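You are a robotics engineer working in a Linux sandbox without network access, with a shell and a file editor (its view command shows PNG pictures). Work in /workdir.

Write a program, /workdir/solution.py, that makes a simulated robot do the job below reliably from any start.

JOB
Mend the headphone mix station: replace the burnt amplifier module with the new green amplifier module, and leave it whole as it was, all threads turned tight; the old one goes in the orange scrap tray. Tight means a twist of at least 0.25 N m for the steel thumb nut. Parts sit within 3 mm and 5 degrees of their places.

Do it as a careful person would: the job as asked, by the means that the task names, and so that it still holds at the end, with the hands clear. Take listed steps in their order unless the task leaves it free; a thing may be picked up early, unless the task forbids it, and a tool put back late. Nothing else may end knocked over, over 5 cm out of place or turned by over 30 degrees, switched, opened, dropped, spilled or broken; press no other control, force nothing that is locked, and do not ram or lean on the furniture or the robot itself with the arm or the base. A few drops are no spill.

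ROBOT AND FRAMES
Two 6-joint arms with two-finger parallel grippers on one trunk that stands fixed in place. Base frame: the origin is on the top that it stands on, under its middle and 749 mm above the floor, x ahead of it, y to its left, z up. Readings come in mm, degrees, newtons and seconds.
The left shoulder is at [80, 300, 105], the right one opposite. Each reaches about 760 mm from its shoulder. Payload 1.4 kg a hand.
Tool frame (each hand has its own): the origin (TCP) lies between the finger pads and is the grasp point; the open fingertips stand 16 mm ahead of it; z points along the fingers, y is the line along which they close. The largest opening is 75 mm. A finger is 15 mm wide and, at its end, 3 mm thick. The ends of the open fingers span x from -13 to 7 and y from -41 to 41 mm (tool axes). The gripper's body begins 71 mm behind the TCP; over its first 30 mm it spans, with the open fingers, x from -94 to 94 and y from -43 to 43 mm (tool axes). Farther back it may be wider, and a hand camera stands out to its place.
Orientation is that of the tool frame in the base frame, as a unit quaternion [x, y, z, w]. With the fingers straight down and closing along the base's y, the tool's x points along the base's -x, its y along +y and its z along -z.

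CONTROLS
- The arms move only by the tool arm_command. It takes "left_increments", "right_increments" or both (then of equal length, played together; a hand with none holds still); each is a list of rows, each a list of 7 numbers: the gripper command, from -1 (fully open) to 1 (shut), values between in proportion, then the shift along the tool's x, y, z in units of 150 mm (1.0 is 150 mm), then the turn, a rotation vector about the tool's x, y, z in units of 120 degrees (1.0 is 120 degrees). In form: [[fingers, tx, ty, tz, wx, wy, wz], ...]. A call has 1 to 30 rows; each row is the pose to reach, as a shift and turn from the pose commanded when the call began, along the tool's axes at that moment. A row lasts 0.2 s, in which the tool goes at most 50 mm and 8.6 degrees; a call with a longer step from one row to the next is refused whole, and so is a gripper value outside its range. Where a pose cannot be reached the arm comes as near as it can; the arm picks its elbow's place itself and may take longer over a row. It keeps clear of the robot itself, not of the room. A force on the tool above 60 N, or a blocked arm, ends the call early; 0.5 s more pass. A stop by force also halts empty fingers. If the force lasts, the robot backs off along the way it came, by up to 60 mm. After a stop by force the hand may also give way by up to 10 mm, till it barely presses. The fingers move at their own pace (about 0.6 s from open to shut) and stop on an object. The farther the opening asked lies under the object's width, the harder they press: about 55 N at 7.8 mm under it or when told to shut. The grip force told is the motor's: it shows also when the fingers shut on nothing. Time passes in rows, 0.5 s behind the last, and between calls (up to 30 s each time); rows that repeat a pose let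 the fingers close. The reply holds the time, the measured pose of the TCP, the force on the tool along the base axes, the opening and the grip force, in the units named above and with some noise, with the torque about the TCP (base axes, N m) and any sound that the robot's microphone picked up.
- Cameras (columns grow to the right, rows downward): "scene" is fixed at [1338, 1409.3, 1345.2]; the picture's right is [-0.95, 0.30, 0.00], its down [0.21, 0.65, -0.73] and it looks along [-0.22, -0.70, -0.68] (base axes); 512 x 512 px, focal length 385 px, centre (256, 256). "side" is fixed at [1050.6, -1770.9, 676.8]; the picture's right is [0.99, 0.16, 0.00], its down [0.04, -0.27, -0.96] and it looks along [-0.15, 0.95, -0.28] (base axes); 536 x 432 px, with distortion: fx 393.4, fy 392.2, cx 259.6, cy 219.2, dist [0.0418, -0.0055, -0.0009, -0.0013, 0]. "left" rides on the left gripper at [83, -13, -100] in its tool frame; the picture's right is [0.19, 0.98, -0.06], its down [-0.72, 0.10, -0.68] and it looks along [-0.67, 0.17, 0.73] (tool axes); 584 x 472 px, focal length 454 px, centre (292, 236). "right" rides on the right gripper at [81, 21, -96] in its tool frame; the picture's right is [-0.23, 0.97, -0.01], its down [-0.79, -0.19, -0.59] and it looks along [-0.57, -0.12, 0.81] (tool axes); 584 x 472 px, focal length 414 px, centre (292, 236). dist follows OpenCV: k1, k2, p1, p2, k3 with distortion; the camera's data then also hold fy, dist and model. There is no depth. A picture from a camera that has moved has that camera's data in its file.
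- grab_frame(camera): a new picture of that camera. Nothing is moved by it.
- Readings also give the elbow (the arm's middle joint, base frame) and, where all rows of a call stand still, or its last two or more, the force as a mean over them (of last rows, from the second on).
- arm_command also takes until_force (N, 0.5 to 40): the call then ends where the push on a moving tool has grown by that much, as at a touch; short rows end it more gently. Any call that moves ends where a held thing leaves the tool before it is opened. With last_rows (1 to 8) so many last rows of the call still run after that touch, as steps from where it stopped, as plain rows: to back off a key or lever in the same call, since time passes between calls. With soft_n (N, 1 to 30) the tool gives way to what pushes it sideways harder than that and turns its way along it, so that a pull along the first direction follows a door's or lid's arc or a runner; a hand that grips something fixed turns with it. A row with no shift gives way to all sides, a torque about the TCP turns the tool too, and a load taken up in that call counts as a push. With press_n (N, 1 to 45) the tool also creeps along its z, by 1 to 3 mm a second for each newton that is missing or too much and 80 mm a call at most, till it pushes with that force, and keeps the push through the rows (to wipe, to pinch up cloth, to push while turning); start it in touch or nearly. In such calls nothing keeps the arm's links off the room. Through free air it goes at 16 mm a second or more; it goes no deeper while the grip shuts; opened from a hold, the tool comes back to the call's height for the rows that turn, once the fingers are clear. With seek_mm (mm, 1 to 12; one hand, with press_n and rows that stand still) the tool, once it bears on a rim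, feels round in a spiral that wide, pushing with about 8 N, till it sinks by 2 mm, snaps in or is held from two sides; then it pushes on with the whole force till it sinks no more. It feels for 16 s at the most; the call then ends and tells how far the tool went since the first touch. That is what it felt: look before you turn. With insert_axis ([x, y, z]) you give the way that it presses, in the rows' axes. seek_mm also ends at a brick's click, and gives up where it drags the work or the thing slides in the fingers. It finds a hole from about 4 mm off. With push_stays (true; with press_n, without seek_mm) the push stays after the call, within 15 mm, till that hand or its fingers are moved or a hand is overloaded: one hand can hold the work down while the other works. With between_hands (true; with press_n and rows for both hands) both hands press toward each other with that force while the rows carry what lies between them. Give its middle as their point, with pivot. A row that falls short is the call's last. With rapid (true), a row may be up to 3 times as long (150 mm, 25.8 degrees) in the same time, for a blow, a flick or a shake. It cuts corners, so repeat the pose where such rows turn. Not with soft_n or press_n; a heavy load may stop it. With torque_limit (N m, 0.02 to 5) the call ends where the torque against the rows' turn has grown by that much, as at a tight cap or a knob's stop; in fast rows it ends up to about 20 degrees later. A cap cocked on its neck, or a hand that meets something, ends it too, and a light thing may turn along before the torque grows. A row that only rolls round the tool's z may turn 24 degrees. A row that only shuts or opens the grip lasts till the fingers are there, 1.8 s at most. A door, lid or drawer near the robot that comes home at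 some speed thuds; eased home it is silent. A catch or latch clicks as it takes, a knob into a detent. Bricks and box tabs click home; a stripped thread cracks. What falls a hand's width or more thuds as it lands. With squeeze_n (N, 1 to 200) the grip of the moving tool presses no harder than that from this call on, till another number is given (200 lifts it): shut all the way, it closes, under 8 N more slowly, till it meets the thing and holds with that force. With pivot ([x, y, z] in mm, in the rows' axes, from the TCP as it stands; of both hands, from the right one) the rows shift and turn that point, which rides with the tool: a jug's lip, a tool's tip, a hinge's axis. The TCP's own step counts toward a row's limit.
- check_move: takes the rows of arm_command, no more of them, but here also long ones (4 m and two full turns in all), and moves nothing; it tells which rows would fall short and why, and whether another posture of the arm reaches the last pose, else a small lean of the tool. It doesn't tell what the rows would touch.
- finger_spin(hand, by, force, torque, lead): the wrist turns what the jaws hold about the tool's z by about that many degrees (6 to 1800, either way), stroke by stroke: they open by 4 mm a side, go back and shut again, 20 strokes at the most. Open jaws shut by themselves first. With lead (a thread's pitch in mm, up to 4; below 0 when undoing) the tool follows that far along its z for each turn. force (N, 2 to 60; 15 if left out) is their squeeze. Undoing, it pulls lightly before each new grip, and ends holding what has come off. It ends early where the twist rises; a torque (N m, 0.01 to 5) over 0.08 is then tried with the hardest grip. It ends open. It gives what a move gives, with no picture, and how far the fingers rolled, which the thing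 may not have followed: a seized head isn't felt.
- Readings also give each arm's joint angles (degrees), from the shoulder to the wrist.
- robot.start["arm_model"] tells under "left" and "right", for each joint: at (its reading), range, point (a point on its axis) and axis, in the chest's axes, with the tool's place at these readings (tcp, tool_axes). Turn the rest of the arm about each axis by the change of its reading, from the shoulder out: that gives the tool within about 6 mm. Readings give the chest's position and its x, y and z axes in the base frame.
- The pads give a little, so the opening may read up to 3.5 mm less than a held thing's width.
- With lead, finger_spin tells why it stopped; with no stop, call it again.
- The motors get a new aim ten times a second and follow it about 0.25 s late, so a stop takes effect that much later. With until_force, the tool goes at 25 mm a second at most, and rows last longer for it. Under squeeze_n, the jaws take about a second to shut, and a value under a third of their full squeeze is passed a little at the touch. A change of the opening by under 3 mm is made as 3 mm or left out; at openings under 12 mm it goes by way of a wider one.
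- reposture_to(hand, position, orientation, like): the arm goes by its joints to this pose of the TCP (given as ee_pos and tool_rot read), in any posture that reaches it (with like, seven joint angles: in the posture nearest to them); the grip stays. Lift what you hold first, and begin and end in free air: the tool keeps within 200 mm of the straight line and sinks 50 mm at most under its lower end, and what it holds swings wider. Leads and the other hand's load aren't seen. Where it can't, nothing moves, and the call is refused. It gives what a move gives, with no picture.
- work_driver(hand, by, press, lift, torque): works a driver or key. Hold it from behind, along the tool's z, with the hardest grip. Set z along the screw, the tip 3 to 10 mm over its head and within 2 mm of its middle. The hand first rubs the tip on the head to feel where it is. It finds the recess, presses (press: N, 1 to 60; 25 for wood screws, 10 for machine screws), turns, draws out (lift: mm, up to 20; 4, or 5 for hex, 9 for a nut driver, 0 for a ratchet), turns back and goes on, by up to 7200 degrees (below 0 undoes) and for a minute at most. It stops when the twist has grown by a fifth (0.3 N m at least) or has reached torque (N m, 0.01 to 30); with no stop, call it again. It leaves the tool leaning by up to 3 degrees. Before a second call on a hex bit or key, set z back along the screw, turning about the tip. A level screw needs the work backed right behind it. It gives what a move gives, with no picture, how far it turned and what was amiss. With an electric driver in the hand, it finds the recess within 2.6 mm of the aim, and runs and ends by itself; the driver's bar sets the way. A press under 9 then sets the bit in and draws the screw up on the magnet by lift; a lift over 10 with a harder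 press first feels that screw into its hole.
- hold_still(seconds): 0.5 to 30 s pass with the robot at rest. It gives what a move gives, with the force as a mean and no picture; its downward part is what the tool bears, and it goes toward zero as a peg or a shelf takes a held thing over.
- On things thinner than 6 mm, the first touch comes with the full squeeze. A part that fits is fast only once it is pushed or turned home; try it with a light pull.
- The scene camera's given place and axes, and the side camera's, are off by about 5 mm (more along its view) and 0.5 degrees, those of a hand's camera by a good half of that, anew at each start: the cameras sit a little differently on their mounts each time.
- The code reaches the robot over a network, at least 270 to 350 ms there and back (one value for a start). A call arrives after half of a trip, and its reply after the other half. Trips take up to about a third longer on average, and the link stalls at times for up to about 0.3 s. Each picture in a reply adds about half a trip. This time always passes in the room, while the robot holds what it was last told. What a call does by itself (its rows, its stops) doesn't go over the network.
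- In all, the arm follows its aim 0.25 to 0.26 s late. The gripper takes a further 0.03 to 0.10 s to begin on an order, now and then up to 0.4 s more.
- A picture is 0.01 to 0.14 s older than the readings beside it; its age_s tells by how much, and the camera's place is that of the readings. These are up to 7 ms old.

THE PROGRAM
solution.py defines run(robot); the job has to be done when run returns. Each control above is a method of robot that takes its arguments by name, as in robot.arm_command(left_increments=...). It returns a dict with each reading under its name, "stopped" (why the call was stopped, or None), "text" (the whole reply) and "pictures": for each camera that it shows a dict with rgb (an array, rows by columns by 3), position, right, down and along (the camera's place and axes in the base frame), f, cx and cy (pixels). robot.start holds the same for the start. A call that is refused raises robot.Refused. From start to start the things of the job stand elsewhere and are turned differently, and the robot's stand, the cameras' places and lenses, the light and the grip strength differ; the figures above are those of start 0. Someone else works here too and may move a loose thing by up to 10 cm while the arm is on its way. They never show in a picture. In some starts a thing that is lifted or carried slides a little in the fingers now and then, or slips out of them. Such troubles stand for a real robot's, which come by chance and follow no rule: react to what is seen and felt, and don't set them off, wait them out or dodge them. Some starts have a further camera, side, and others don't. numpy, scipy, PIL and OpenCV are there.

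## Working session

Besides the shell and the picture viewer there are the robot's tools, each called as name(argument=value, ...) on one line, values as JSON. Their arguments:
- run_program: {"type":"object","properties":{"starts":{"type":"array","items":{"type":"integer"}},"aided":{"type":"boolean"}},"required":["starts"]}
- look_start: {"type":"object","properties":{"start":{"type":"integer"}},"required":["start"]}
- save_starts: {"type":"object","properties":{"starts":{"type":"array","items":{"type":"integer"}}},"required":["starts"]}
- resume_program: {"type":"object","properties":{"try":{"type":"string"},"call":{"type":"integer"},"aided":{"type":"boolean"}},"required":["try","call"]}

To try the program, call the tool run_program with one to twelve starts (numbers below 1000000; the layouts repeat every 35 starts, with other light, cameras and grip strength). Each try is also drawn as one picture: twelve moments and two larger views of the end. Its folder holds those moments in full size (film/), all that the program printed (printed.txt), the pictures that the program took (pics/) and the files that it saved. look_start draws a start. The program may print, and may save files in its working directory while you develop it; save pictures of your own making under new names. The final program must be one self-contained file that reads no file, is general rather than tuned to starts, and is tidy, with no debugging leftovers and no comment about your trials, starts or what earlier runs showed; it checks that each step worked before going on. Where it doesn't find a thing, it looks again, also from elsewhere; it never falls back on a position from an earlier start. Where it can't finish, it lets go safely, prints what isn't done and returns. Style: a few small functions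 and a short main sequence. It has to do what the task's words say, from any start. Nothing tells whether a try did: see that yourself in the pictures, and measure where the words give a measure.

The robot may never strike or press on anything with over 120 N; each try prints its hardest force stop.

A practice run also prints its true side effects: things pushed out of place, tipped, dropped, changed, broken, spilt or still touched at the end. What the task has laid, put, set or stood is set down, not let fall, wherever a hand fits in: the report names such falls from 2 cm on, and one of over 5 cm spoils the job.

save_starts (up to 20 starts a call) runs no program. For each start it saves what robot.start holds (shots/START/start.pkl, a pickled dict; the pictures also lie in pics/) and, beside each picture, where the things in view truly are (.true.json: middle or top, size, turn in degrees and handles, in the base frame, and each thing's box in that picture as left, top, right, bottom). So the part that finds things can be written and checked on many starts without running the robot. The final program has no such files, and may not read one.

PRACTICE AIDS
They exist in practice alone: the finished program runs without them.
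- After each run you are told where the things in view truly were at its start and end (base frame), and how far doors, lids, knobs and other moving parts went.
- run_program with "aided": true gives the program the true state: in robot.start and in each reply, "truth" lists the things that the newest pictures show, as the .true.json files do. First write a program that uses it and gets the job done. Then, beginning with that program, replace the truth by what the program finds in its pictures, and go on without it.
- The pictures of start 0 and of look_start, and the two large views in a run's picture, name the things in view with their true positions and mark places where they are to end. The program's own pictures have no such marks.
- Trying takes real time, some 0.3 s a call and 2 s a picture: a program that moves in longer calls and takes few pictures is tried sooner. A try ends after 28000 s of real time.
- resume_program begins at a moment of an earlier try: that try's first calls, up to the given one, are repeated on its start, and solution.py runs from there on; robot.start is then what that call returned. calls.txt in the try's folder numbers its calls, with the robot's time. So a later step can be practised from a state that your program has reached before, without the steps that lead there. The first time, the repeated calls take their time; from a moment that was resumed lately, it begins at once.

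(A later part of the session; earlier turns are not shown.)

run_program(starts=[2,9])

```text
start 2: the program crashed; ended at 199 s after 60 calls; force stops 0; side effects: none; picture: runs/038_start2/film.png
truly, at the start (base frame, mm): mix station case middle [261.0, -26.0, 28.0], turned 89.0 degrees; mix station faceplate middle [261.0, -26.0, 50.0], turned 89.0 degrees; green amplifier module middle [408.0, 167.0, 11.0], turned 72.0 degrees; steel thumb nut middle [226.0, -112.0, 49.0], turned 89.0 degrees; red level knob middle [292.0, -110.0, 54.0], turned 89.0 degrees; orange scrap tray top [218.0, 222.0, 12.0], turned 174.0 degrees; grey spares board middle [281.0, 229.0, 7.0], turned 90.0 degrees; orange scrap tray middle [218.0, 222.0, 19.0], turned 174.0 degrees; blue album cassette middle [248.0, -293.0, -264.0], turned -180.0 degrees; blue album cassette middle [249.0, -337.0, -264.0], turned -179.0 degrees; blue album cassette middle [249.0, -381.0, -264.0], turned 179.0 degrees; black stylus scale middle [324.0, 215.0, -288.0], turned 94.0 degrees; yellow kids t-shirt middle [51.0, 535.0, 31.0], its own corners (two of the hem, then the upper outer ends) [[130.0, 537.0, 0.0], [58.0, 530.0, 0.0], [5.0, 635.0, 0.0], [103.0, 456.0, 0.0]], the middle of its top edge [-32.0, 560.0, 4.0], 20% lying open; pink polishing cloth middle [84.0, -589.0, 17.0], its own corners [[90.0, -701.0, 0.0], [76.0, -606.0, 0.0], [-3.0, -527.0, 0.0], [182.0, -577.0, 0.0]], 32% lying open
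truly, at the end (base frame, mm): mix station case middle [261.0, -26.0, 28.0], turned 89.0 degrees; mix station faceplate middle [261.0, -26.0, 50.0], turned 89.0 degrees; green amplifier module middle [408.0, 167.0, 11.0], turned 72.0 degrees; steel thumb nut middle [226.0, -112.0, 49.0], turned 89.0 degrees; red level knob middle [292.0, -110.0, 54.0], turned 89.0 degrees; blue level knob middle [293.0, 16.0, 54.0], turned 89.0 degrees; white level knob middle [294.0, 58.0, 54.0], turned 89.0 degrees; orange scrap tray top [218.0, 222.0, 12.0], turned 174.0 degrees; grey spares board middle [281.0, 229.0, 7.0], turned 90.0 degrees; orange scrap tray middle [218.0, 222.0, 19.0], turned 174.0 degrees; yellow kids t-shirt middle [51.0, 535.0, 31.0], its own corners (two of the hem, then the upper outer ends) [[130.0, 537.0, 0.0], [58.0, 530.0, 0.0], [5.0, 635.0, 0.0], [103.0, 456.0, 0.0]], the middle of its top edge [-32.0, 560.0, 4.0], 20% lying open; walnut record brush middle [319.0, 90.0, -283.0], turned 84.0 degrees; black stylus scale middle [324.0, 215.0, -288.0], turned 94.0 degrees; green bubble level middle [315.0, -25.0, -288.0], turned 87.0 degrees
Traceback (most recent call last):
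  File "solution.py", line 3, in run
    def run(robot):go(robot,last=2,tries=False)
                   ~~^^^^^^^^^^^^^^^^^^^^^^^^^^
  File "/workdir/devrun.py", line 13, in go
    try:sol.attempt(b,step,*args) if tries else step(b,*args)
                                                ~~~~^^^^^^^^^
  File "/workdir/sol.py", line 1715, in prepare
    bench.reserved = room_in(~bench.footprint(bench.plate, plan_lift(bench)[2])) < 20
                                                           ~~~~~~~~~^^^^^^^
  File "/workdir/sol.py", line 1319, in plan_lift
    T, merit = plan_spot(bench, arm, plate, grasp)
               ~~~~~~~~~^^^^^^^^^^^^^^^^^^^^^^^^^^
  File "/workdir/tracer.py", line 19, in g
    try:out=f(*a,**k)
            ~^^^^^^^^
  File "/workdir/sol.py", line 1295, in plan_spot
    merit = max(pick_merits(bench, hand, part, T, fits[hand]).max() for hand in bench.arms)
  File "/workdir/sol.py", line 1295, in <genexpr>
    merit = max(pick_merits(bench, hand, part, T, fits[hand]).max() for hand in bench.arms)
                ~~~~~~~~~~~^^^^^^^^^^^^^^^^^^^^^^^^^^^^^^^^^^
  File "/workdir/sol.py", line 1266, in pick_merits
    return (ease > 0) * (ease + np.where(fit > 0, DIRECT + 4 * np.minimum(ease, fit), 150 - tilt_of(grasps @ DOWN)))
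                                                  ^^^^^^
NameError: name 'DIRECT' is not defined

start 9: the program crashed; ended at 181 s after 56 calls; force stops 0; side effects: none; picture: runs/038_start9/film.png
truly, at the start (base frame, mm): mix station case middle [279.0, -213.0, 22.0], turned -74.0 degrees; mix station faceplate middle [279.0, -213.0, 44.0], turned -74.0 degrees; green amplifier module middle [37.0, -467.0, 13.0], turned 89.0 degrees; steel thumb nut middle [336.0, -286.0, 43.0], turned -74.0 degrees; red level knob middle [225.0, -141.0, 48.0], turned -74.0 degrees; yellow level knob middle [237.0, -181.0, 48.0], turned -74.0 degrees; green level knob middle [248.0, -222.0, 48.0], turned -74.0 degrees; blue level knob middle [260.0, -262.0, 48.0], turned -74.0 degrees; white level knob middle [272.0, -302.0, 48.0], turned -74.0 degrees; orange scrap tray top [172.0, -488.0, 6.0], turned -87.0 degrees; care kit leaflet middle [581.0, 270.0, 227.0], turned -85.0 degrees; pink polishing cloth middle [239.0, 356.0, 11.0], its own corners [[219.0, 466.0, -6.0], [244.0, 374.0, -7.0], [333.0, 306.0, -7.0], [143.0, 333.0, -7.0]], 32% lying open; mix station leaflet middle [621.0, -178.0, 227.0], turned -85.0 degrees; orange scrap tray middle [172.0, -488.0, 13.0], turned -87.0 degrees; grey spares board middle [130.0, -492.0, 1.0], turned -86.0 degrees; box leaflet middle [660.0, -627.0, 227.0], turned -85.0 degrees
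truly, at the end (base frame, mm): mix station case middle [279.0, -213.0, 22.0], turned -74.0 degrees; mix station faceplate middle [279.0, -213.0, 44.0], turned -74.0 degrees; green amplifier module middle [37.0, -467.0, 13.0], turned 89.0 degrees; steel thumb nut middle [288.0, -121.0, 43.0], turned -74.0 degrees; steel thumb nut middle [336.0, -286.0, 43.0], turned -74.0 degrees; red level knob middle [225.0, -141.0, 48.0], turned -74.0 degrees; yellow level knob middle [237.0, -181.0, 48.0], turned -74.0 degrees; green level knob middle [248.0, -222.0, 48.0], turned -74.0 degrees; blue level knob middle [260.0, -262.0, 48.0], turned -74.0 degrees; white level knob middle [272.0, -302.0, 48.0], turned -74.0 degrees; orange scrap tray top [172.0, -488.0, 6.0], turned -87.0 degrees; grey spares board middle [130.0, -492.0, 1.0], turned -86.0 degrees; orange scrap tray middle [172.0, -488.0, 13.0], turned -87.0 degrees; pink polishing cloth middle [239.0, 356.0, 11.0], its own corners [[219.0, 466.0, -6.0], [244.0, 374.0, -7.0], [333.0, 306.0, -7.0], [143.0, 333.0, -7.0]], 32% lying open; care kit leaflet middle [581.0, 270.0, 227.0], turned -85.0 degrees; brown goods board middle [222.0, -721.0, -170.0], turned -85.0 degrees
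Traceback (most recent call last):
  File "solution.py", line 3, in run
    def run(robot):go(robot,last=2,tries=False)
                   ~~^^^^^^^^^^^^^^^^^^^^^^^^^^
  File "/workdir/devrun.py", line 13, in go
    try:sol.attempt(b,step,*args) if tries else step(b,*args)
                                                ~~~~^^^^^^^^^
  File "/workdir/sol.py", line 1715, in prepare
    bench.reserved = room_in(~bench.footprint(bench.plate, plan_lift(bench)[2])) < 20
                                                           ~~~~~~~~~^^^^^^^
  File "/workdir/sol.py", line 1319, in plan_lift
    T, merit = plan_spot(bench, arm, plate, grasp)
               ~~~~~~~~~^^^^^^^^^^^^^^^^^^^^^^^^^^
  File "/workdir/tracer.py", line 19, in g
    try:out=f(*a,**k)
            ~^^^^^^^^
  File "/workdir/sol.py", line 1295, in plan_spot
    merit = max(pick_merits(bench, hand, part, T, fits[hand]).max() for hand in bench.arms)
  File "/workdir/sol.py", line 1295, in <genexpr>
    merit = max(pick_merits(bench, hand, part, T, fits[hand]).max() for hand in bench.arms)
                ~~~~~~~~~~~^^^^^^^^^^^^^^^^^^^^^^^^^^^^^^^^^^
  File "/workdir/sol.py", line 1266, in pick_merits
    return (ease > 0) * (ease + np.where(fit > 0, DIRECT + 4 * np.minimum(ease, fit), 150 - tilt_of(grasps @ DOWN)))
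                                                  ^^^^^^
NameError: name 'DIRECT' is not defined
```

```bash
cd /workdir && ls && wc -l src/*.py && cat src/a_geometry.py src/b_vision.py src/c_parts.py
```

```text
__pycache__
build.py
cal.py
cal2.py
cal3.py
dev.py
devlib.py
devrun.py
ed.py
err.py
exp_nut.py
fake.py
fing.py
fitcase.py
fitmod.py
fitsmall.py
geo.py
guard.py
guardfit.py
lab.py
lag.py
lv.py
m.py
mont.py
old
own.py
pics
plan_test.py
runs
shots
sol.py
solution.py
src
start0
stiff.py
t1.py
t2.py
t3.py
t4.py
t5.py
t6.py
t7.py
t8.py
t9.py
tab.py
tab2.py
tracer.py
v
vis.py
  137 src/a_geometry.py
  253 src/b_vision.py
  197 src/c_parts.py
   62 src/d_calibration.py
  257 src/e_arm.py
  145 src/f_bench.py
  189 src/g_seeing.py
  140 src/h_planning.py
  285 src/i_handling.py
   50 src/j_job.py
 1715 total
"""Replaces the amplifier module of the headphone mix station.

The hand cameras match edge models of the parts; the same sightings calibrate
both arms.  Units are mm, degrees and newtons, and poses are 4 x 4 matrices.
"""
import contextlib
import functools
import itertools

import cv2
import numpy as np
from scipy.spatial.transform import Rotation

# ------------------------------------------------------------------ poses


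def pose(rotation=np.eye(3), position=(0, 0, 0)):
    T = np.eye(4)
    T[:3, :3], T[:3, 3] = rotation, position
    return T


def shift(x=0.0, y=0.0, z=0.0):
    """Translation; takes arrays as well."""
    T = np.zeros(np.broadcast(x, y, z).shape + (4, 4)) + np.eye(4)
    T[..., 0, 3], T[..., 1, 3], T[..., 2, 3] = x, y, z
    return T


def turn(axis, degrees):
    """Rotation about x, y or z (0, 1, 2); takes an array of angles as well."""
    a = np.radians(degrees)
    i, j = (axis + 1) % 3, (axis + 2) % 3
    T = np.zeros(np.shape(a) + (4, 4)) + np.eye(4)
    T[..., i, i] = T[..., j, j] = np.cos(a)
    T[..., j, i], T[..., i, j] = np.sin(a), -np.sin(a)
    return T


def level(x, y, z, yaw):
    return shift(x, y, z) @ turn(2, yaw)


def yaw_of(T):
    return np.degrees(np.arctan2(T[1, 0] - T[0, 1], T[0, 0] + T[1, 1]))


def tilt_of(T):
    return np.degrees(np.arccos(np.clip(T[..., 2, 2], -1, 1)))


def wrap(degrees, period=360):
    return (degrees + period / 2) % period - period / 2


def inv(T):
    return pose(T[:3, :3].T, -T[:3, :3].T @ T[:3, 3])


def apply(T, points):
    return np.asarray(points, float) @ T[:3, :3].T + T[:3, 3]


def exp6(x):
    """Pose from a shift and a rotation vector."""
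    return pose(cv2.Rodrigues(np.radians(np.asarray(x[3:], float)))[0], x[:3])


def log6(T):
    return np.r_[T[:3, 3], np.degrees(Rotation.from_matrix(T[:3, :3]).as_rotvec())]


def norm(v):
    return np.linalg.norm(v, axis=-1)


def grid(*axes):
    return np.array(list(itertools.product(*axes)), float).T


SAME, DOWN = np.eye(4), turn(1, 180)

# ------------------------------------------------------------------ the arms' geometry

SHOULDER = {"left": np.array([60., 300, 105]), "right": np.array([60., -300, 105])}
LINKS = [(0, 0, 0), (20, 0, 0), (0, 0, 264), (-60, 0, 245), (0, 0, 74), (0, 0, 0)]
AXES = [2, 1, 1, 1, 0, 2]
WRIST_TO_TOOL = shift(44, 0, 166.27)
LOWER = np.array([-148, -88, 2, -88, -88, -118.])
UPPER = np.array([148, 118, 175, 88, 88, 118.])
STIFFNESS = np.array([80, 80, 80, 10, 10, 10.])  # N m per radian
TIP = 15.8  # the fingertips ahead of the TCP


def frames(side, q):
    """The six link frames and the tool's frame, for one posture or many."""
    T, out = shift(*SHOULDER[side]), []
    for k, (link, axis) in enumerate(zip(LINKS, AXES)):
        T = T @ shift(*link) @ turn(axis, q[..., k])
        out.append(T)
    return out + [T @ WRIST_TO_TOOL]


def forward(side, q):
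    return frames(side, q)[-1]


def inverse(side, T):
    """Joint angles for one tool pose or many; NaN where it is out of reach."""
    x, y, z = np.moveaxis((T @ inv(WRIST_TO_TOOL))[..., :3, 3] - SHOULDER[side], -1, 0)
    swing = np.degrees(np.arctan2(y, x))
    R = turn(2, -swing) @ T
    pitch = np.arctan2(R[..., 0, 2], R[..., 2, 2]) % (2 * np.pi)
    r, z = np.hypot(x, y) - 20 - 74 * np.sin(pitch), z - 74 * np.cos(pitch)
    upper, fore = 264, np.hypot(60, 245)
    with np.errstate(invalid="ignore"):
        bend = np.arccos((r * r + z * z - upper ** 2 - fore ** 2) / (2 * upper * fore))
    lift = np.arctan2(r, z) - np.arctan2(fore * np.sin(bend), upper + fore * np.cos(bend))
    elbow = bend + np.arctan2(60, 245)
    return np.degrees(np.stack([np.radians(swing), lift, elbow, pitch - lift - elbow,
                                -np.arcsin(R[..., 1, 2].clip(-1, 1)), np.arctan2(R[..., 1, 0], R[..., 1, 1])], -1))


def slack(q):
    """Degrees left to the nearest joint limit or to a stretched elbow."""
    room = np.minimum(q - LOWER, UPPER - q)
    room[..., 2] -= 28
    return np.nan_to_num(room.min(-1), nan=-99)


def jacobian(side, q, point=(0, 0, 0)):
    """Metres that a point of the tool moves per radian of each joint, for one posture or many."""
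    *links, tool = frames(side, q)
    at = (tool @ np.r_[point, 1])[..., :3]
    return np.stack([np.cross(T[..., :3, axis], at - T[..., :3, 3]) for T, axis in zip(links, AXES)], -2) / 1000


# ------------------------------------------------------------------ pictures and edge models
# An edge model is a function of the eye's position (in the part's frame).  It returns rows of
# [point, direction out across the edge, tangent, colour contrast across the edge].

MIX = np.array([[.333, .333, .333], [1.2, -1.2, 0], [.5, .5, -1]], np.float32)
ANY = np.zeros(3)
COARSE, MARGIN = 3, 80
CELL = 3
CHART = np.concatenate(np.meshgrid(np.arange(-150, 660, CELL), np.arange(-780, 780, CELL), 0), -1)


def log_colour(rgb):
    """Brightness and two colour differences, all but free of the lighting."""
    return np.log(np.asarray(rgb, np.float32) + 20) @ MIX.T


def contrast(inside, outside):
    d = log_colour(outside) - log_colour(inside)
    return d / norm(d)


def likeness(colours, rgb):
    """From 0 to 1, how much these logarithmic colours resemble a paint, which glare may make pale."""
    brightness, *hue = log_colour(rgb)
    depth = np.clip(colours[..., 1:] @ hue / norm(hue) ** 2, .35, 1)
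    unlike = np.hypot(.2 * (colours[..., 0] - brightness), norm(colours[..., 1:] - depth[..., None] * hue))
    return np.sqrt(depth) * np.exp(-(unlike / (.32 + .15 * norm(hue))) ** 2)


def line(a, b, out, colour=ANY, n=8):
    a, b = np.array(a, float), np.array(b, float)
    t = (np.arange(n) + .5) / n
    return np.c_[a + t[:, None] * (b - a), np.tile(np.r_[out, (b - a) / norm(b - a), colour], (n, 1))]


def circle(centre, radius, colour=ANY, n=24):
    a = (np.arange(n) + .5) * 2 * np.pi / n
    out = np.c_[np.cos(a), np.sin(a), 0 * a]
    return np.c_[centre + radius * out, out, -out[:, 1], out[:, 0], 0 * a, np.tile(colour, (n, 1))]


def rectangle(centre, length, width, colour=ANY, step=5):
    corners = np.add(centre, np.array([[-1, -1, 0], [1, -1, 0], [1, 1, 0], [-1, 1, 0]]) * (length / 2, width / 2, 0))
    outs = [(0, -1, 0), (1, 0, 0), (0, 1, 0), (-1, 0, 0)]
    return np.vstack([line(corners[i], corners[(i + 1) % 4], outs[i], colour, int((length, width)[i % 2] / step) + 1)
                      for i in range(4)])


def stripe(a, b, width, colour, n):
    """The two edges of a level line of this width."""
    out = np.cross((0, 0, 1), np.subtract(b, a)) / norm(np.subtract(b, a))
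    return np.vstack([line(a + s * width / 2 * out, b + s * width / 2 * out, s * out, colour, n) for s in (-1, 1)])


def flanks(eye, centre, radius, low, high, colour=ANY, n=4):
    """The two outlines of an upright cylinder."""
    d = eye[:2] - centre[:2]
    half = np.arccos(min(radius / (norm(d) + 1e-9), 1))
    outs = [np.array([np.cos(a), np.sin(a), 0]) for a in np.arctan2(d[1], d[0]) + np.array([half, -half])]
    return np.vstack([line(centre + radius * o + (0, 0, low), centre + radius * o + (0, 0, high), o, colour, n)
                      for o in outs])


def facing(edges, eye, sign=1):
    """The edges on the side towards the eye, or with sign -1 on the far side."""
    return edges[sign * ((eye - edges[:, :3]) * edges[:, 3:6]).sum(1) > 0]


def unhidden(edges, eye, cylinders=(), boxes=()):
    """Drops the edges behind upright cylinders (x, y, radius, low, high) or boxes (low, high)."""
    P = edges[:, :3] + .6 * edges[:, 3:6]
    D = np.where(np.abs(eye - P) < 1e-9, 1e-9, eye - P)
    hidden = np.zeros(len(P), bool)
    for x, y, radius, low, high in cylinders:
        q = P[:, :2] - (x, y)
        a, b = (D[:, :2] ** 2).sum(1), (q * D[:, :2]).sum(1)
        root = np.sqrt(np.maximum(b * b - a * ((q * q).sum(1) - radius ** 2), 0))
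        t0, t1 = (low - P[:, 2]) / D[:, 2], (high - P[:, 2]) / D[:, 2]
        enter = np.maximum((-b - root) / a, np.minimum(t0, t1))
        hidden |= np.minimum((root - b) / a, np.maximum(t0, t1)) > np.maximum(enter, 0) + 1e-3
    for low, high in boxes:
        t0, t1 = (np.array(low) - P) / D, (np.array(high) - P) / D
        hidden |= np.maximum(t0, t1).min(1) > np.maximum(np.minimum(t0, t1).max(1), 0) + 1e-3
    return edges[~hidden]


def turned(eye, profile, colour=ANY):
    """The outline of a part that is turned about z; its profile is (radius, height) from the bottom up."""
    corners = np.array([(0, profile[0][1]), *profile, (0, profile[-1][1])])
    normals = np.diff(corners, axis=0)[:, ::-1] * (1, -1)
    edges = [flanks(eye, np.zeros(3), r, low + .5, high - .5, colour, int((high - low) / 2))
             for (r, low), (same, high) in itertools.pairwise(profile) if r == same and high - low > 3]
    for (r, z), faces in zip(profile, itertools.pairwise(normals / norm(normals)[:, None])):
        ring = circle((0, 0, z), r, colour, 32)
        lit = np.c_[((eye - ring[:, :3]) * ring[:, 3:6]).sum(1), np.full(32, eye[2] - z)] @ np.transpose(faces) > 0
        ring[:, 3:6] = ring[:, 3:6] * sum(faces)[0] + (0, 0, sum(faces)[1])
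        edges.append(ring[lit[:, 0] != lit[:, 1]])
    return np.vstack(edges)


def camera_pose(picture):
    u, _, vt = np.linalg.svd(np.array([picture["right"], picture["down"], picture["along"]]).T)
    return pose(u @ vt, picture["position"])


def sample(image, uv):
    uv = uv.astype(np.float32)
    return cv2.remap(image, uv[..., 0], uv[..., 1], cv2.INTER_LINEAR, borderMode=cv2.BORDER_REPLICATE)


class Match:
    """A fitted pose, the share and number of edge points that agree, and the fit's information."""

    def __init__(self, T, share=0.0, count=0, information=None):
        self.T, self.share, self.count, self.information = T, share, count, information
        self.worth = (share - .5) * np.sqrt(count)


class View:
    """A picture and its camera's pose; parts are fitted in the frame that this pose is given in."""

    def __init__(self, picture, camera):
        self.picture, self.rgb, self.f, self.camera = picture, picture["rgb"], picture["f"], camera
        self.centre = np.array([picture["cx"], picture["cy"]]) - .5
        self.soft = cv2.GaussianBlur(self.rgb.astype(np.float32), (0, 0), .7)
        self.covered = np.zeros(self.rgb.shape[:2], np.uint8)
        self.size = np.array(self.covered.shape[::-1])

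    def pixel(self, Q):
        return Q[..., :2] / np.maximum(Q[..., 2:], 1) * self.f + self.centre

    def project(self, points):
        return self.pixel(apply(inv(self.camera), points))

    def cover(self, points):
        """Marks the outline of these points as hiding what lies behind it."""
        Q = apply(inv(self.camera), points)
        if Q[:, 2].max() > 10:
            hull = cv2.convexHull(self.pixel(np.maximum(Q, (-1e9, -1e9, 5))).round().astype(np.int32))
            cv2.fillConvexPoly(self.covered, hull, 1)
            cv2.polylines(self.covered, [hull], True, 1, 8)

    def shows(self, uv):
        inside = ((uv > 3) & (uv < self.size - 4)).all(-1)
        uv = np.where(inside[..., None], uv, 0).round().astype(int)
        return inside & (self.covered[uv[..., 1], uv[..., 0]] == 0)

    def chart(self, height):
        """The colours of a level plane as seen from above, and where the picture shows it well."""
        points = CHART + (0, 0, height)
        uv, away = self.project(points), norm(points - self.camera[:3, 3])
        return log_colour(sample(self.soft, uv)), self.shows(uv) & (away < 2.1 * (self.camera[2, 3] - height))

    def patches(self, colour, radius, height, count, region=True):
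        """The places on a level plane that look most like a round patch of this colour."""
        colours, seen = self.chart(height)
        blurred = cv2.GaussianBlur(np.dstack([colours * seen[..., None], seen]), (0, 0), .45 * radius / CELL)
        colours = blurred[..., :3] / (blurred[..., 3:] + 1e-6)
        around = [np.where(np.roll(seen, step, (0, 1)), norm(colours - np.roll(colours, step, (0, 1))), .3)
                  for step in circle(ANY, 2 * radius / CELL, n=8)[:, :2].round().astype(int)]
        score = np.tanh(2 * np.sort(around, 0)[:4].mean(0)) * likeness(colours, colour) * seen * region
        peaks = (score > .02) & (score == cv2.dilate(score, np.ones((radius, radius))))
        return CHART[peaks][np.argsort(-score[peaks])[:count]] + (0, 0, height)

    def colour_at(self, points):
        uv = self.project(points)
        uv = uv[self.shows(uv)]
        return np.median(log_colour(sample(self.soft, uv[None])[0]), 0) if len(uv) else ANY

    def outline(self, model, C):
        """The model's edges for a pose in the camera's frame, with their pixels and normals."""
        edges = model(inv(C)[:3, 3])
        Q = apply(C, edges[:, :3])
        edges, Q = edges[Q[:, 2] > 20], Q[Q[:, 2] > 20]
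        uv = self.pixel(Q)
        out, along = (self.pixel(Q + .1 * edges[:, k:k + 3] @ C[:3, :3].T) - uv for k in (3, 6))
        normals = along[:, ::-1] * (1, -1) / (norm(along)[:, None] + 1e-12)
        return edges, uv, normals * np.where((normals * out).sum(1) < 0, -1, 1)[:, None]

    def edge_offsets(self, uv, normals, colours, reach):
        """How far along each normal the nearest fitting edge lies, and its strength."""
        steps = np.arange(-reach - 2, reach + 3.0)
        spots = uv[:, None] + steps[:, None] * normals[:, None]
        rgb = sum(sample(self.soft, spots + k * (normals[:, ::-1] * (-1, 1))[:, None]) for k in (-1, 0, 1)) / 3
        profile = log_colour(rgb)
        change, steps = profile[:, 2:] - profile[:, :-2], steps[1:-1]
        rise = np.where(colours.any(1)[:, None], np.einsum("nkc,nc->nk", change, colours), norm(change))
        rise *= rise > .45 * norm(change)
        peaks = rise * (rise >= np.roll(rise, 1, 1)) * (rise > np.roll(rise, -1, 1))
        peaks[:, [0, -1]] = 0
        worth = np.minimum(peaks, .25 + .2 * peaks) * np.exp(-.5 * (steps / (.7 * reach)) ** 2)
        n, k = np.arange(len(uv)), worth.argmax(1).clip(2, len(steps) - 3)
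        plain = rgb[:, 2:] - rgb[:, :-2]
        near = np.einsum("nkc,nc->nk", plain[n[:, None], k[:, None] + np.arange(-2, 3)], plain[n, k])
        m = near[:, 1:4].argmax(1)
        a, b, c = near[n, m], near[n, m + 1], near[n, m + 2]
        return steps[k] + m - 1 + np.clip(.5 * (a - c) / np.minimum(a - 2 * b + c, -1e-6), -.5, .5), peaks[n, k]

    def fit(self, model, T, sigma, reaches=(10, 6, 4, 3, 3), prior=None, axes=SAME):
        """Fits a part's pose; sigma is the room around the prior, along axes given in the part's frame."""
        C, expected = inv(self.camera) @ T, inv(self.camera) @ (T if prior is None else prior)
        scaled = np.transpose([log6(inv(axes) @ exp6(.01 * step) @ axes) / .01 / sigma for step in np.eye(6)])
        stiffness = scaled.T @ scaled
        for reach in reaches:
            edges, uv, normals = self.outline(model, C)
            seen = self.shows(uv)
            if seen.sum() < 8:
                return Match(T)
            edges, uv, normals = edges[seen], uv[seen], normals[seen]
            offsets, strength = self.edge_offsets(uv, normals, edges[:, 9:], reach)
            goal = (uv * normals).sum(1) + offsets
            for cut in (1.3 * reach, .65 * reach, .43 * reach):
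                Q = apply(C, edges[:, :3])
                miss = goal - (self.pixel(Q) * normals).sum(1)
                pull = np.c_[normals, -(normals * Q[:, :2]).sum(1) / Q[:, 2]] * self.f / Q[:, 2:] @ C[:3, :3]
                J = np.c_[pull, np.radians(np.cross(edges[:, :3], pull))]
                weight = np.clip((strength - .03) / .12, 0, 1) * np.clip(1 - (miss / cut) ** 2, 0, 1) ** 2
                information = J.T @ (J * weight[:, None]) + stiffness
                C = C @ exp6(np.linalg.solve(information, J.T @ (weight * miss) - stiffness @ log6(inv(expected) @ C)))
        good = (np.abs(miss) < 1) & (strength > .05)
        return Match(self.camera @ C, good.mean(), good.sum(), information)

    @functools.lru_cache(1)
    def gradients(self):
        small = cv2.resize(log_colour(self.soft), None, fx=1 / COARSE, fy=1 / COARSE, interpolation=cv2.INTER_AREA)
        clear = cv2.resize(self.covered, small.shape[1::-1], interpolation=cv2.INTER_NEAREST)[..., None] == 0
        return [cv2.Sobel(cv2.GaussianBlur(small, (0, 0), .6), -1, 1 - k, k, ksize=1) * clear for k in (0, 1)]

    @functools.lru_cache(256)
    def response(self, direction, *colour):
        """Coarse map of how well, from 0 to 60, the picture shows an edge of this direction and contrast."""
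        (gx, gy), (c, s) = self.gradients(), np.float32([np.cos(direction * np.pi / 8), np.sin(direction * np.pi / 8)])
        across, along = gx * c + gy * s, gx * s - gy * c
        power, stray = (np.einsum("ijc,ijc->ij", g, g) for g in (across, along))
        fitting = np.maximum(across @ np.float32(colour), 0) ** 2 if any(colour) else power
        return np.pad(np.uint8(60 * fitting / (power + 2 * stray + .02)), MARGIN)

    def slide(self, model, T, reach):
        """Slides a model up to reach pixels over the picture; gives the best score and pose."""
        m, C = min(int(reach / COARSE), MARGIN // 2), inv(self.camera) @ T
        edges, uv, normals = self.outline(model, C)
        cells = ((uv + .5) / COARSE - .5).round().astype(int)
        directions = (np.arctan2(normals[:, 1], normals[:, 0]) * 8 / np.pi).round().astype(int) % 16
        near = ((cells >= -m) & (cells < self.size // COARSE + m)).all(1)
        score = np.zeros((2 * m + 1, 2 * m + 1), np.uint16)
        for (u, v), direction, colour in zip((cells[near] + MARGIN).tolist(), directions[near].tolist(), edges[near, 9:].tolist()):
            score += self.response(direction, *colour)[v - m:v + m + 1, u - m:u + m + 1]
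        dv, du = (np.array(np.unravel_index(score.argmax(), score.shape)) - m) * COARSE / self.f
        if C[2, 3] > 40:
            return score.max(), self.camera @ shift(du * C[2, 3], dv * C[2, 3]) @ C
        return score.max(), T


# ------------------------------------------------------------------ the parts
# The station's frame lies in the middle of the faceplate's top, x along the knobs, y towards the meter.

PLATE_TOP = 43  # over the table
BLACK, GREY, WHITE, CREAM = (30, 30, 30), (150, 140, 145), (235, 225, 225), (240, 200, 140)
KNOB_COLOURS = {"red": (200, 30, 40), "yellow": (235, 185, 30), "green": (30, 140, 60),
                "blue": (25, 70, 170), "white": WHITE}
SHAFTS = [np.array([x, -32., 0]) for x in range(-84, 85, 42)]
STUDS = [np.array([x, 34., 0]) for x in (-86, 86)]
BOARD = -30.3  # the circuit board's top


def finger_edges(width):
    def model(eye):
        edges = []
        for s in (-1, 1):
            tip, knee, root, back, heel, front = (np.array([x, s * (width / 2 + y), z]) for x, y, z in (
                (6.6, 2.94, 14.4), (6.73, 7.53, -12.55), (7.2, 25, -55.3), (-6.7, 0, 14.4), (-40, 1.1, -30), (6.6, 0, 14.4)))
            edges += [line(tip + .08 * (knee - tip), knee + .1 * (tip - knee), (0, s, 0), n=12),
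                      line(knee + .08 * (root - knee), root + .2 * (knee - root), (0, s, 0), n=14),
                      line(front + (0, .8 * s, .3), front + (0, 2 * s, .3), (0, 0, 1), n=2)]
            if s * eye[1] < width / 2 - 4:
                edges += [line(back + .1 * (heel - back), heel, (0, -s, 0), n=16),
                          line(front + .15 * (back - front), back + .2 * (front - back), (0, -s, 0), n=5)]
        return np.vstack(edges)
    return model


def finger_hulls(width):
    """Convex pieces of the fingers and their slide, in the tool's frame."""
    cuts = [(15.5, -7, 3), (-12.5, -26, 7.6), (-56, -50, 26), (-90, -50, 27)]
    hulls = [[(x, s * (width / 2 + y), z) for z, back, thick in pair for x in (7, back) for y in (0, thick)]
             for s in (-1, 1) for pair in zip(cuts, cuts[1:])]
    return hulls + [list(itertools.product((7, -60), (-70, 70), (-62, -100)))]


class Part:
    """A thing with an edge model, whose frame lies in the middle of its underside.

    solids: its boxes.  patch: middle and radius of a patch of its colour.  lies: the tilts at which it can rest.
    spins: turns that change only its markings.  pinch, width, yaws, pitches: where and how it is grasped.
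    entry: how high over its seat it first touches.  slant: how far from a resting tilt it may be seen.
    lean: how far the hand may lean while it mounts the part.  hover: how far the hand rises to be clear.
    play: how far off its seat it may be and still go in.
    """

    lies, spins, slant, weight, lean, hover, play = [SAME], [0], 1, 0, 40, 38, 1
    yaws, pitches = range(0, 360, 15), (0, -12, 12, -25, 25, -45, 45, -90, 90, -135, 135)

    def __init__(self, name, colour, home=SAME, seated=True):
        self.name, self.colour, self.home, self.seated = name, colour, home, seated
        self.T, self.astray = None, not seated  # where it lies loose, and whether that needs a fresh look
        self.rise = 0  # how high over its seat it is mounted

    @property
    def opening(self):
        return self.width + 15

    @property
    def corners(self):
        return np.vstack([grid(*zip(*solid)).T for solid in self.solids])

    def grasp(self, yaw, pitch):
        """The tool's pose in the part's frame; takes arrays as well."""
        rise = np.interp(np.abs(pitch), (0, 45, 135), (0, 4.5, -1.5))
        return shift(*self.pinch) @ level(0, 0, rise, yaw) @ turn(1, pitch) @ shift(z=11) @ DOWN

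    def grasps(self):
        return self.grasp(*grid(self.yaws, self.pitches))


class Knob(Part):
    solids, patch = [((-10.5, -10.5, 0), (10.5, 10.5, 22))], ((0, 0, 11), 12)
    lies, spins = [SAME, turn(0, 93), turn(0, 180)], range(0, 360, 15)
    pinch, width, entry = (0, 0, 9), 20.6, 14.4
    PROFILE = [(12.35, 0), (12.35, 2), (10.4, 3.5), (10.4, 21.1), (9.5, 22)]

    def edges(self, eye):
        paint, width = (BLACK, 2.2) if self.colour[1] > 150 else (WHITE, 2.6)
        paint, hue = contrast(paint, self.colour), contrast(self.colour, GREY) * (0, 1, 1)
        edges = [turned(eye, self.PROFILE, hue / norm(hue) if norm(hue) > .5 else ANY)]
        if eye[2] > 35:
            edges += [stripe((0, .5, 22.5), (0, 10, 22.5), width, paint, 6), line((-.6, 0, 22.5), (.6, 0, 22.5), (0, -1, 0), paint, 2)]
        if eye[1] > 10 + abs(eye[0]) / 2:
            edges += [line((s * width / 2, 10.65, 6), (s * width / 2, 10.65, 20), (s, 0, 0), paint, 7) for s in (-1, 1)]
        return unhidden(np.vstack(edges), eye, [(0, 0, 10.3, 0, 21), (0, 0, 12, 0, 2)])


class Nut(Part):
    solids, patch = [((-12, -12, 0), (12, 12, 15))], ((0, 0, 10), 13)
    lies = [SAME, turn(0, 48), turn(0, 90), turn(0, 180)]
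    pinch, width, entry, lean, hover = (0, 0, 9.5), 24.5, 6.9, 10, 24
    PROFILE = [(7.4, 0), (7.4, 5), (11.95, 5), (12.8, 5.9), (12.8, 13.9), (11.95, 14.9)]

    def edges(self, eye):
        edges = [turned(eye, self.PROFILE), circle((0, 0, 14.9 * (eye[2] > 7)), 3.2, contrast(BLACK, GREY), 10),
                 facing(circle((0, 0, 14.9), 11.95, n=32) if eye[2] > 7 else circle((0, 0, 0), 7.4), eye)]
        return unhidden(np.vstack(edges), eye, [(0, 0, 12.3, 5.5, 14.4), (0, 0, 7.2, .3, 6)])


class Module(Part):
    solids, patch = [((-15, -15, 6), (15, 15, 24)), ((-9, -2, 0), (9, 2, 6))], ((0, 0, 15), 17)
    lies = [SAME, turn(0, 21), turn(0, 40), turn(0, 90), turn(0, 180)]
    spins = yaws = (0, 90, 180, 270)
    pinch, width, entry, slant = (0, 0, 16.5), 30, 6, 10
    LETTERS = [(-9.7, 2.2, -7.6, 8.3), (-4.9, 2.2, -7, 8.3), (-2.65, 2.2, -2.65, 8.3), (2.7, 2.2, 2.7, 8.3),
               (5.4, 2.2, 5.4, 8.3), (-1.7, 7.7, -.3, 2.9), (1.7, 7.7, .3, 2.9), (6, 8.1, 9, 8.1),
               (-8, -8.4, -4.7, -8.4), (-.9, -8.7, -.9, -3.5), (3.3, -3.5, 5, -8.3), (7.3, -3.5, 5.6, -8.3)]

    def __init__(self, name, colour, burnt):
        super().__init__(name, colour, shift(0, 24, -30), seated=burnt)
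        self.lean = 360 if burnt else self.lean
        ink = contrast((210, 210, 170), colour)
        self.letters = np.vstack([stripe((x0, y0, 24), (x1, y1, 24), 1.22, ink, 2)
                                  for x0, y0, x1, y1 in self.LETTERS[:2 if burnt else None]])

    def edges(self, eye):
        edges = [self.letters] * int(eye[2] > 24 + .15 * norm(eye)) + [rectangle((0, 0, 0), 18, 4, step=1.5)] * int(eye[2] < 0)
        for T in turn(2, self.spins):
            x, y, z = apply(T.T, eye)
            for a, b, out, next_face_seen in (((14.7, -13, 23.7), (14.7, 13, 23.7), (1, 0, 1), z > 24),
                                              ((14.7, -13, 6), (14.7, 13, 6), (1, 0, -1), z < 6),
                                              ((14.7, 14.7, 8), (14.7, 14.7, 22.5), (1, 1, 0), y > 15)):
                if x > 15 or next_face_seen:
                    edges.append(line(*apply(T, (a, b, out)), n=4 if x > 15 and next_face_seen else 8))
        return np.vstack(edges)


class Tray(Part):
    solids = [((-45, y, 0), (45, y + 4, 22)) for y in (-45, 41)] + [((x, -45, 0), (x + 4, 45, 22)) for x in (-45, 41)]
    patch, slant, floor = ((0, 0, 11), 45), 4, 4

    def edges(self, eye):
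        outside = contrast(self.colour, GREY)
        return np.vstack([facing(rectangle((0, 0, 22), 90, 90, outside), eye, -1), facing(rectangle((0, 0, 22), 90, 90), eye),
                          facing(rectangle((0, 0, 0), 90, 90, outside), eye), rectangle((0, 0, 22), 82, 82, step=7)])


class Plate(Part):
    """The faceplate; its frame is the station's."""

    solids, patch = [((-110, -65, -3), (110, 65, 0)), ((-29.9, 11.1, 0), (29.9, 40.9, 19.5))], (SHAFTS[3] + (0, 0, 4), 17)
    pinch, width, yaws, pitches = (0, 26, 8), 30, (0, 180), (0, -12, 12, -25, 25)
    entry, slant, weight, play, hover = 18.4, 4, 4.8, 1.5, 44

    def __init__(self):
        super().__init__("faceplate", (70, 100, 165))
        edges = [rectangle((0, 0, 0), 219.3, 129.5, step=5.5),
                 rectangle((0, 26, 20), 52.3, 22.3, contrast(CREAM, (60, 50, 50)), 4),
                 rectangle((0, 26, 0), 60, 30, contrast(BLACK, GREY), 4.5)]
        for colour, at in zip(KNOB_COLOURS.values(), SHAFTS):
            edges += [circle(at, 17, contrast(colour, GREY), 32), circle(at, 14, contrast(GREY, colour), 20),
                      circle(at + (0, 21.5, 0), 1.75, contrast(BLACK, GREY), 6)]
        self.print, self.fittings = np.vstack(edges), []

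    def edges(self, eye):
        edges, cylinders = [self.print], []
        for part in self.fittings:
            at = part.home[:3, 3]
            if part.seated and isinstance(part, Knob):
                edges += [flanks(eye, at, 10.5, 5, 18), facing(circle(at + (0, 0, 21.3), 10.3), eye, -1)]
                cylinders += [(*at[:2], 9, 0, 21), (*at[:2], 11.5, 0, 4)]
            elif part.seated:
                cylinders.append((*at[:2], 12.5, 6, 18))
        return unhidden(np.vstack(edges), eye, cylinders, self.solids[1:])


class Case(Part):
    """The open case: rim, tracks, resistors, potentiometers and studs.  Its frame is the station's."""

    WALLS = [((-110, y, -43), (110, y + 3, -4)) for y in (-65, 62)] + [((x, -65, -43), (x + 3, 65, -4)) for x in (-110, 107)]
    PINS = [(at - 3, at + (3, 3, top)) for places, top in ((SHAFTS, 15.4), (STUDS, 7)) for at in places]
    solids = WALLS + PINS + [((-110, -65, -43), (110, 65, BOARD)), ((-16, 8, BOARD), (16, 40, -24))]
    solids += [(at - (8, 8, 30), at + (8, 8, -6)) for at in SHAFTS + STUDS]
    patch, slant = ((0, 0, -20), 60), 4

    def __init__(self):
        super().__init__("case", (30, 85, 40))
        track, resistor = (contrast(colour, self.colour) for colour in ((90, 170, 100), (170, 150, 110)))
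        edges = [rectangle((0, 0, -3), 219, 129.3, step=6), rectangle((0, 0, -3), 213.8, 123.8, step=9)]
        for s in (-1, 1):
            edges += [stripe((s * 14, -1.05, BOARD), (s * 83, -1.05, BOARD), 1.47, track, 12),
                      stripe((s * 8, -3.46, BOARD), (s * 38, -3.46, BOARD), 1.47, track, 4)]
            edges += [rectangle((s * x, y, -27.8), 8.5, 2.6, resistor) for x in (45, 60) for y in (51.85, 44.9, -5.8)]
        for x, y, _ in SHAFTS:
            edges += [stripe((x, -22, BOARD), (x, -8 if abs(x) == 42 else -2, BOARD), 1.47, track, 5), circle((x, y, -7.94), 8.7, n=16)]
        self.inside = np.vstack(edges)

    def edges(self, eye):
        edges = [self.inside] + [facing(circle(at + (0, 0, 6.9), 2.1, n=10), eye, -1) for at in STUDS]
        cylinders = [(*at[:2], 6, -30, -3) for at in STUDS]
        for at in SHAFTS:
            edges += [facing(circle(at + (0, 0, 15.4), 2.2, n=10), eye, -1), flanks(eye, at, 3.4, -6, 0, n=2)]
            cylinders += [(*at[:2], 8.8, -30, -8.8), (*at[:2], 3, -8, 13)]
        return unhidden(np.vstack(edges), eye, cylinders, self.WALLS + [((-17, 7, -30), (17, 41, -6))])
```

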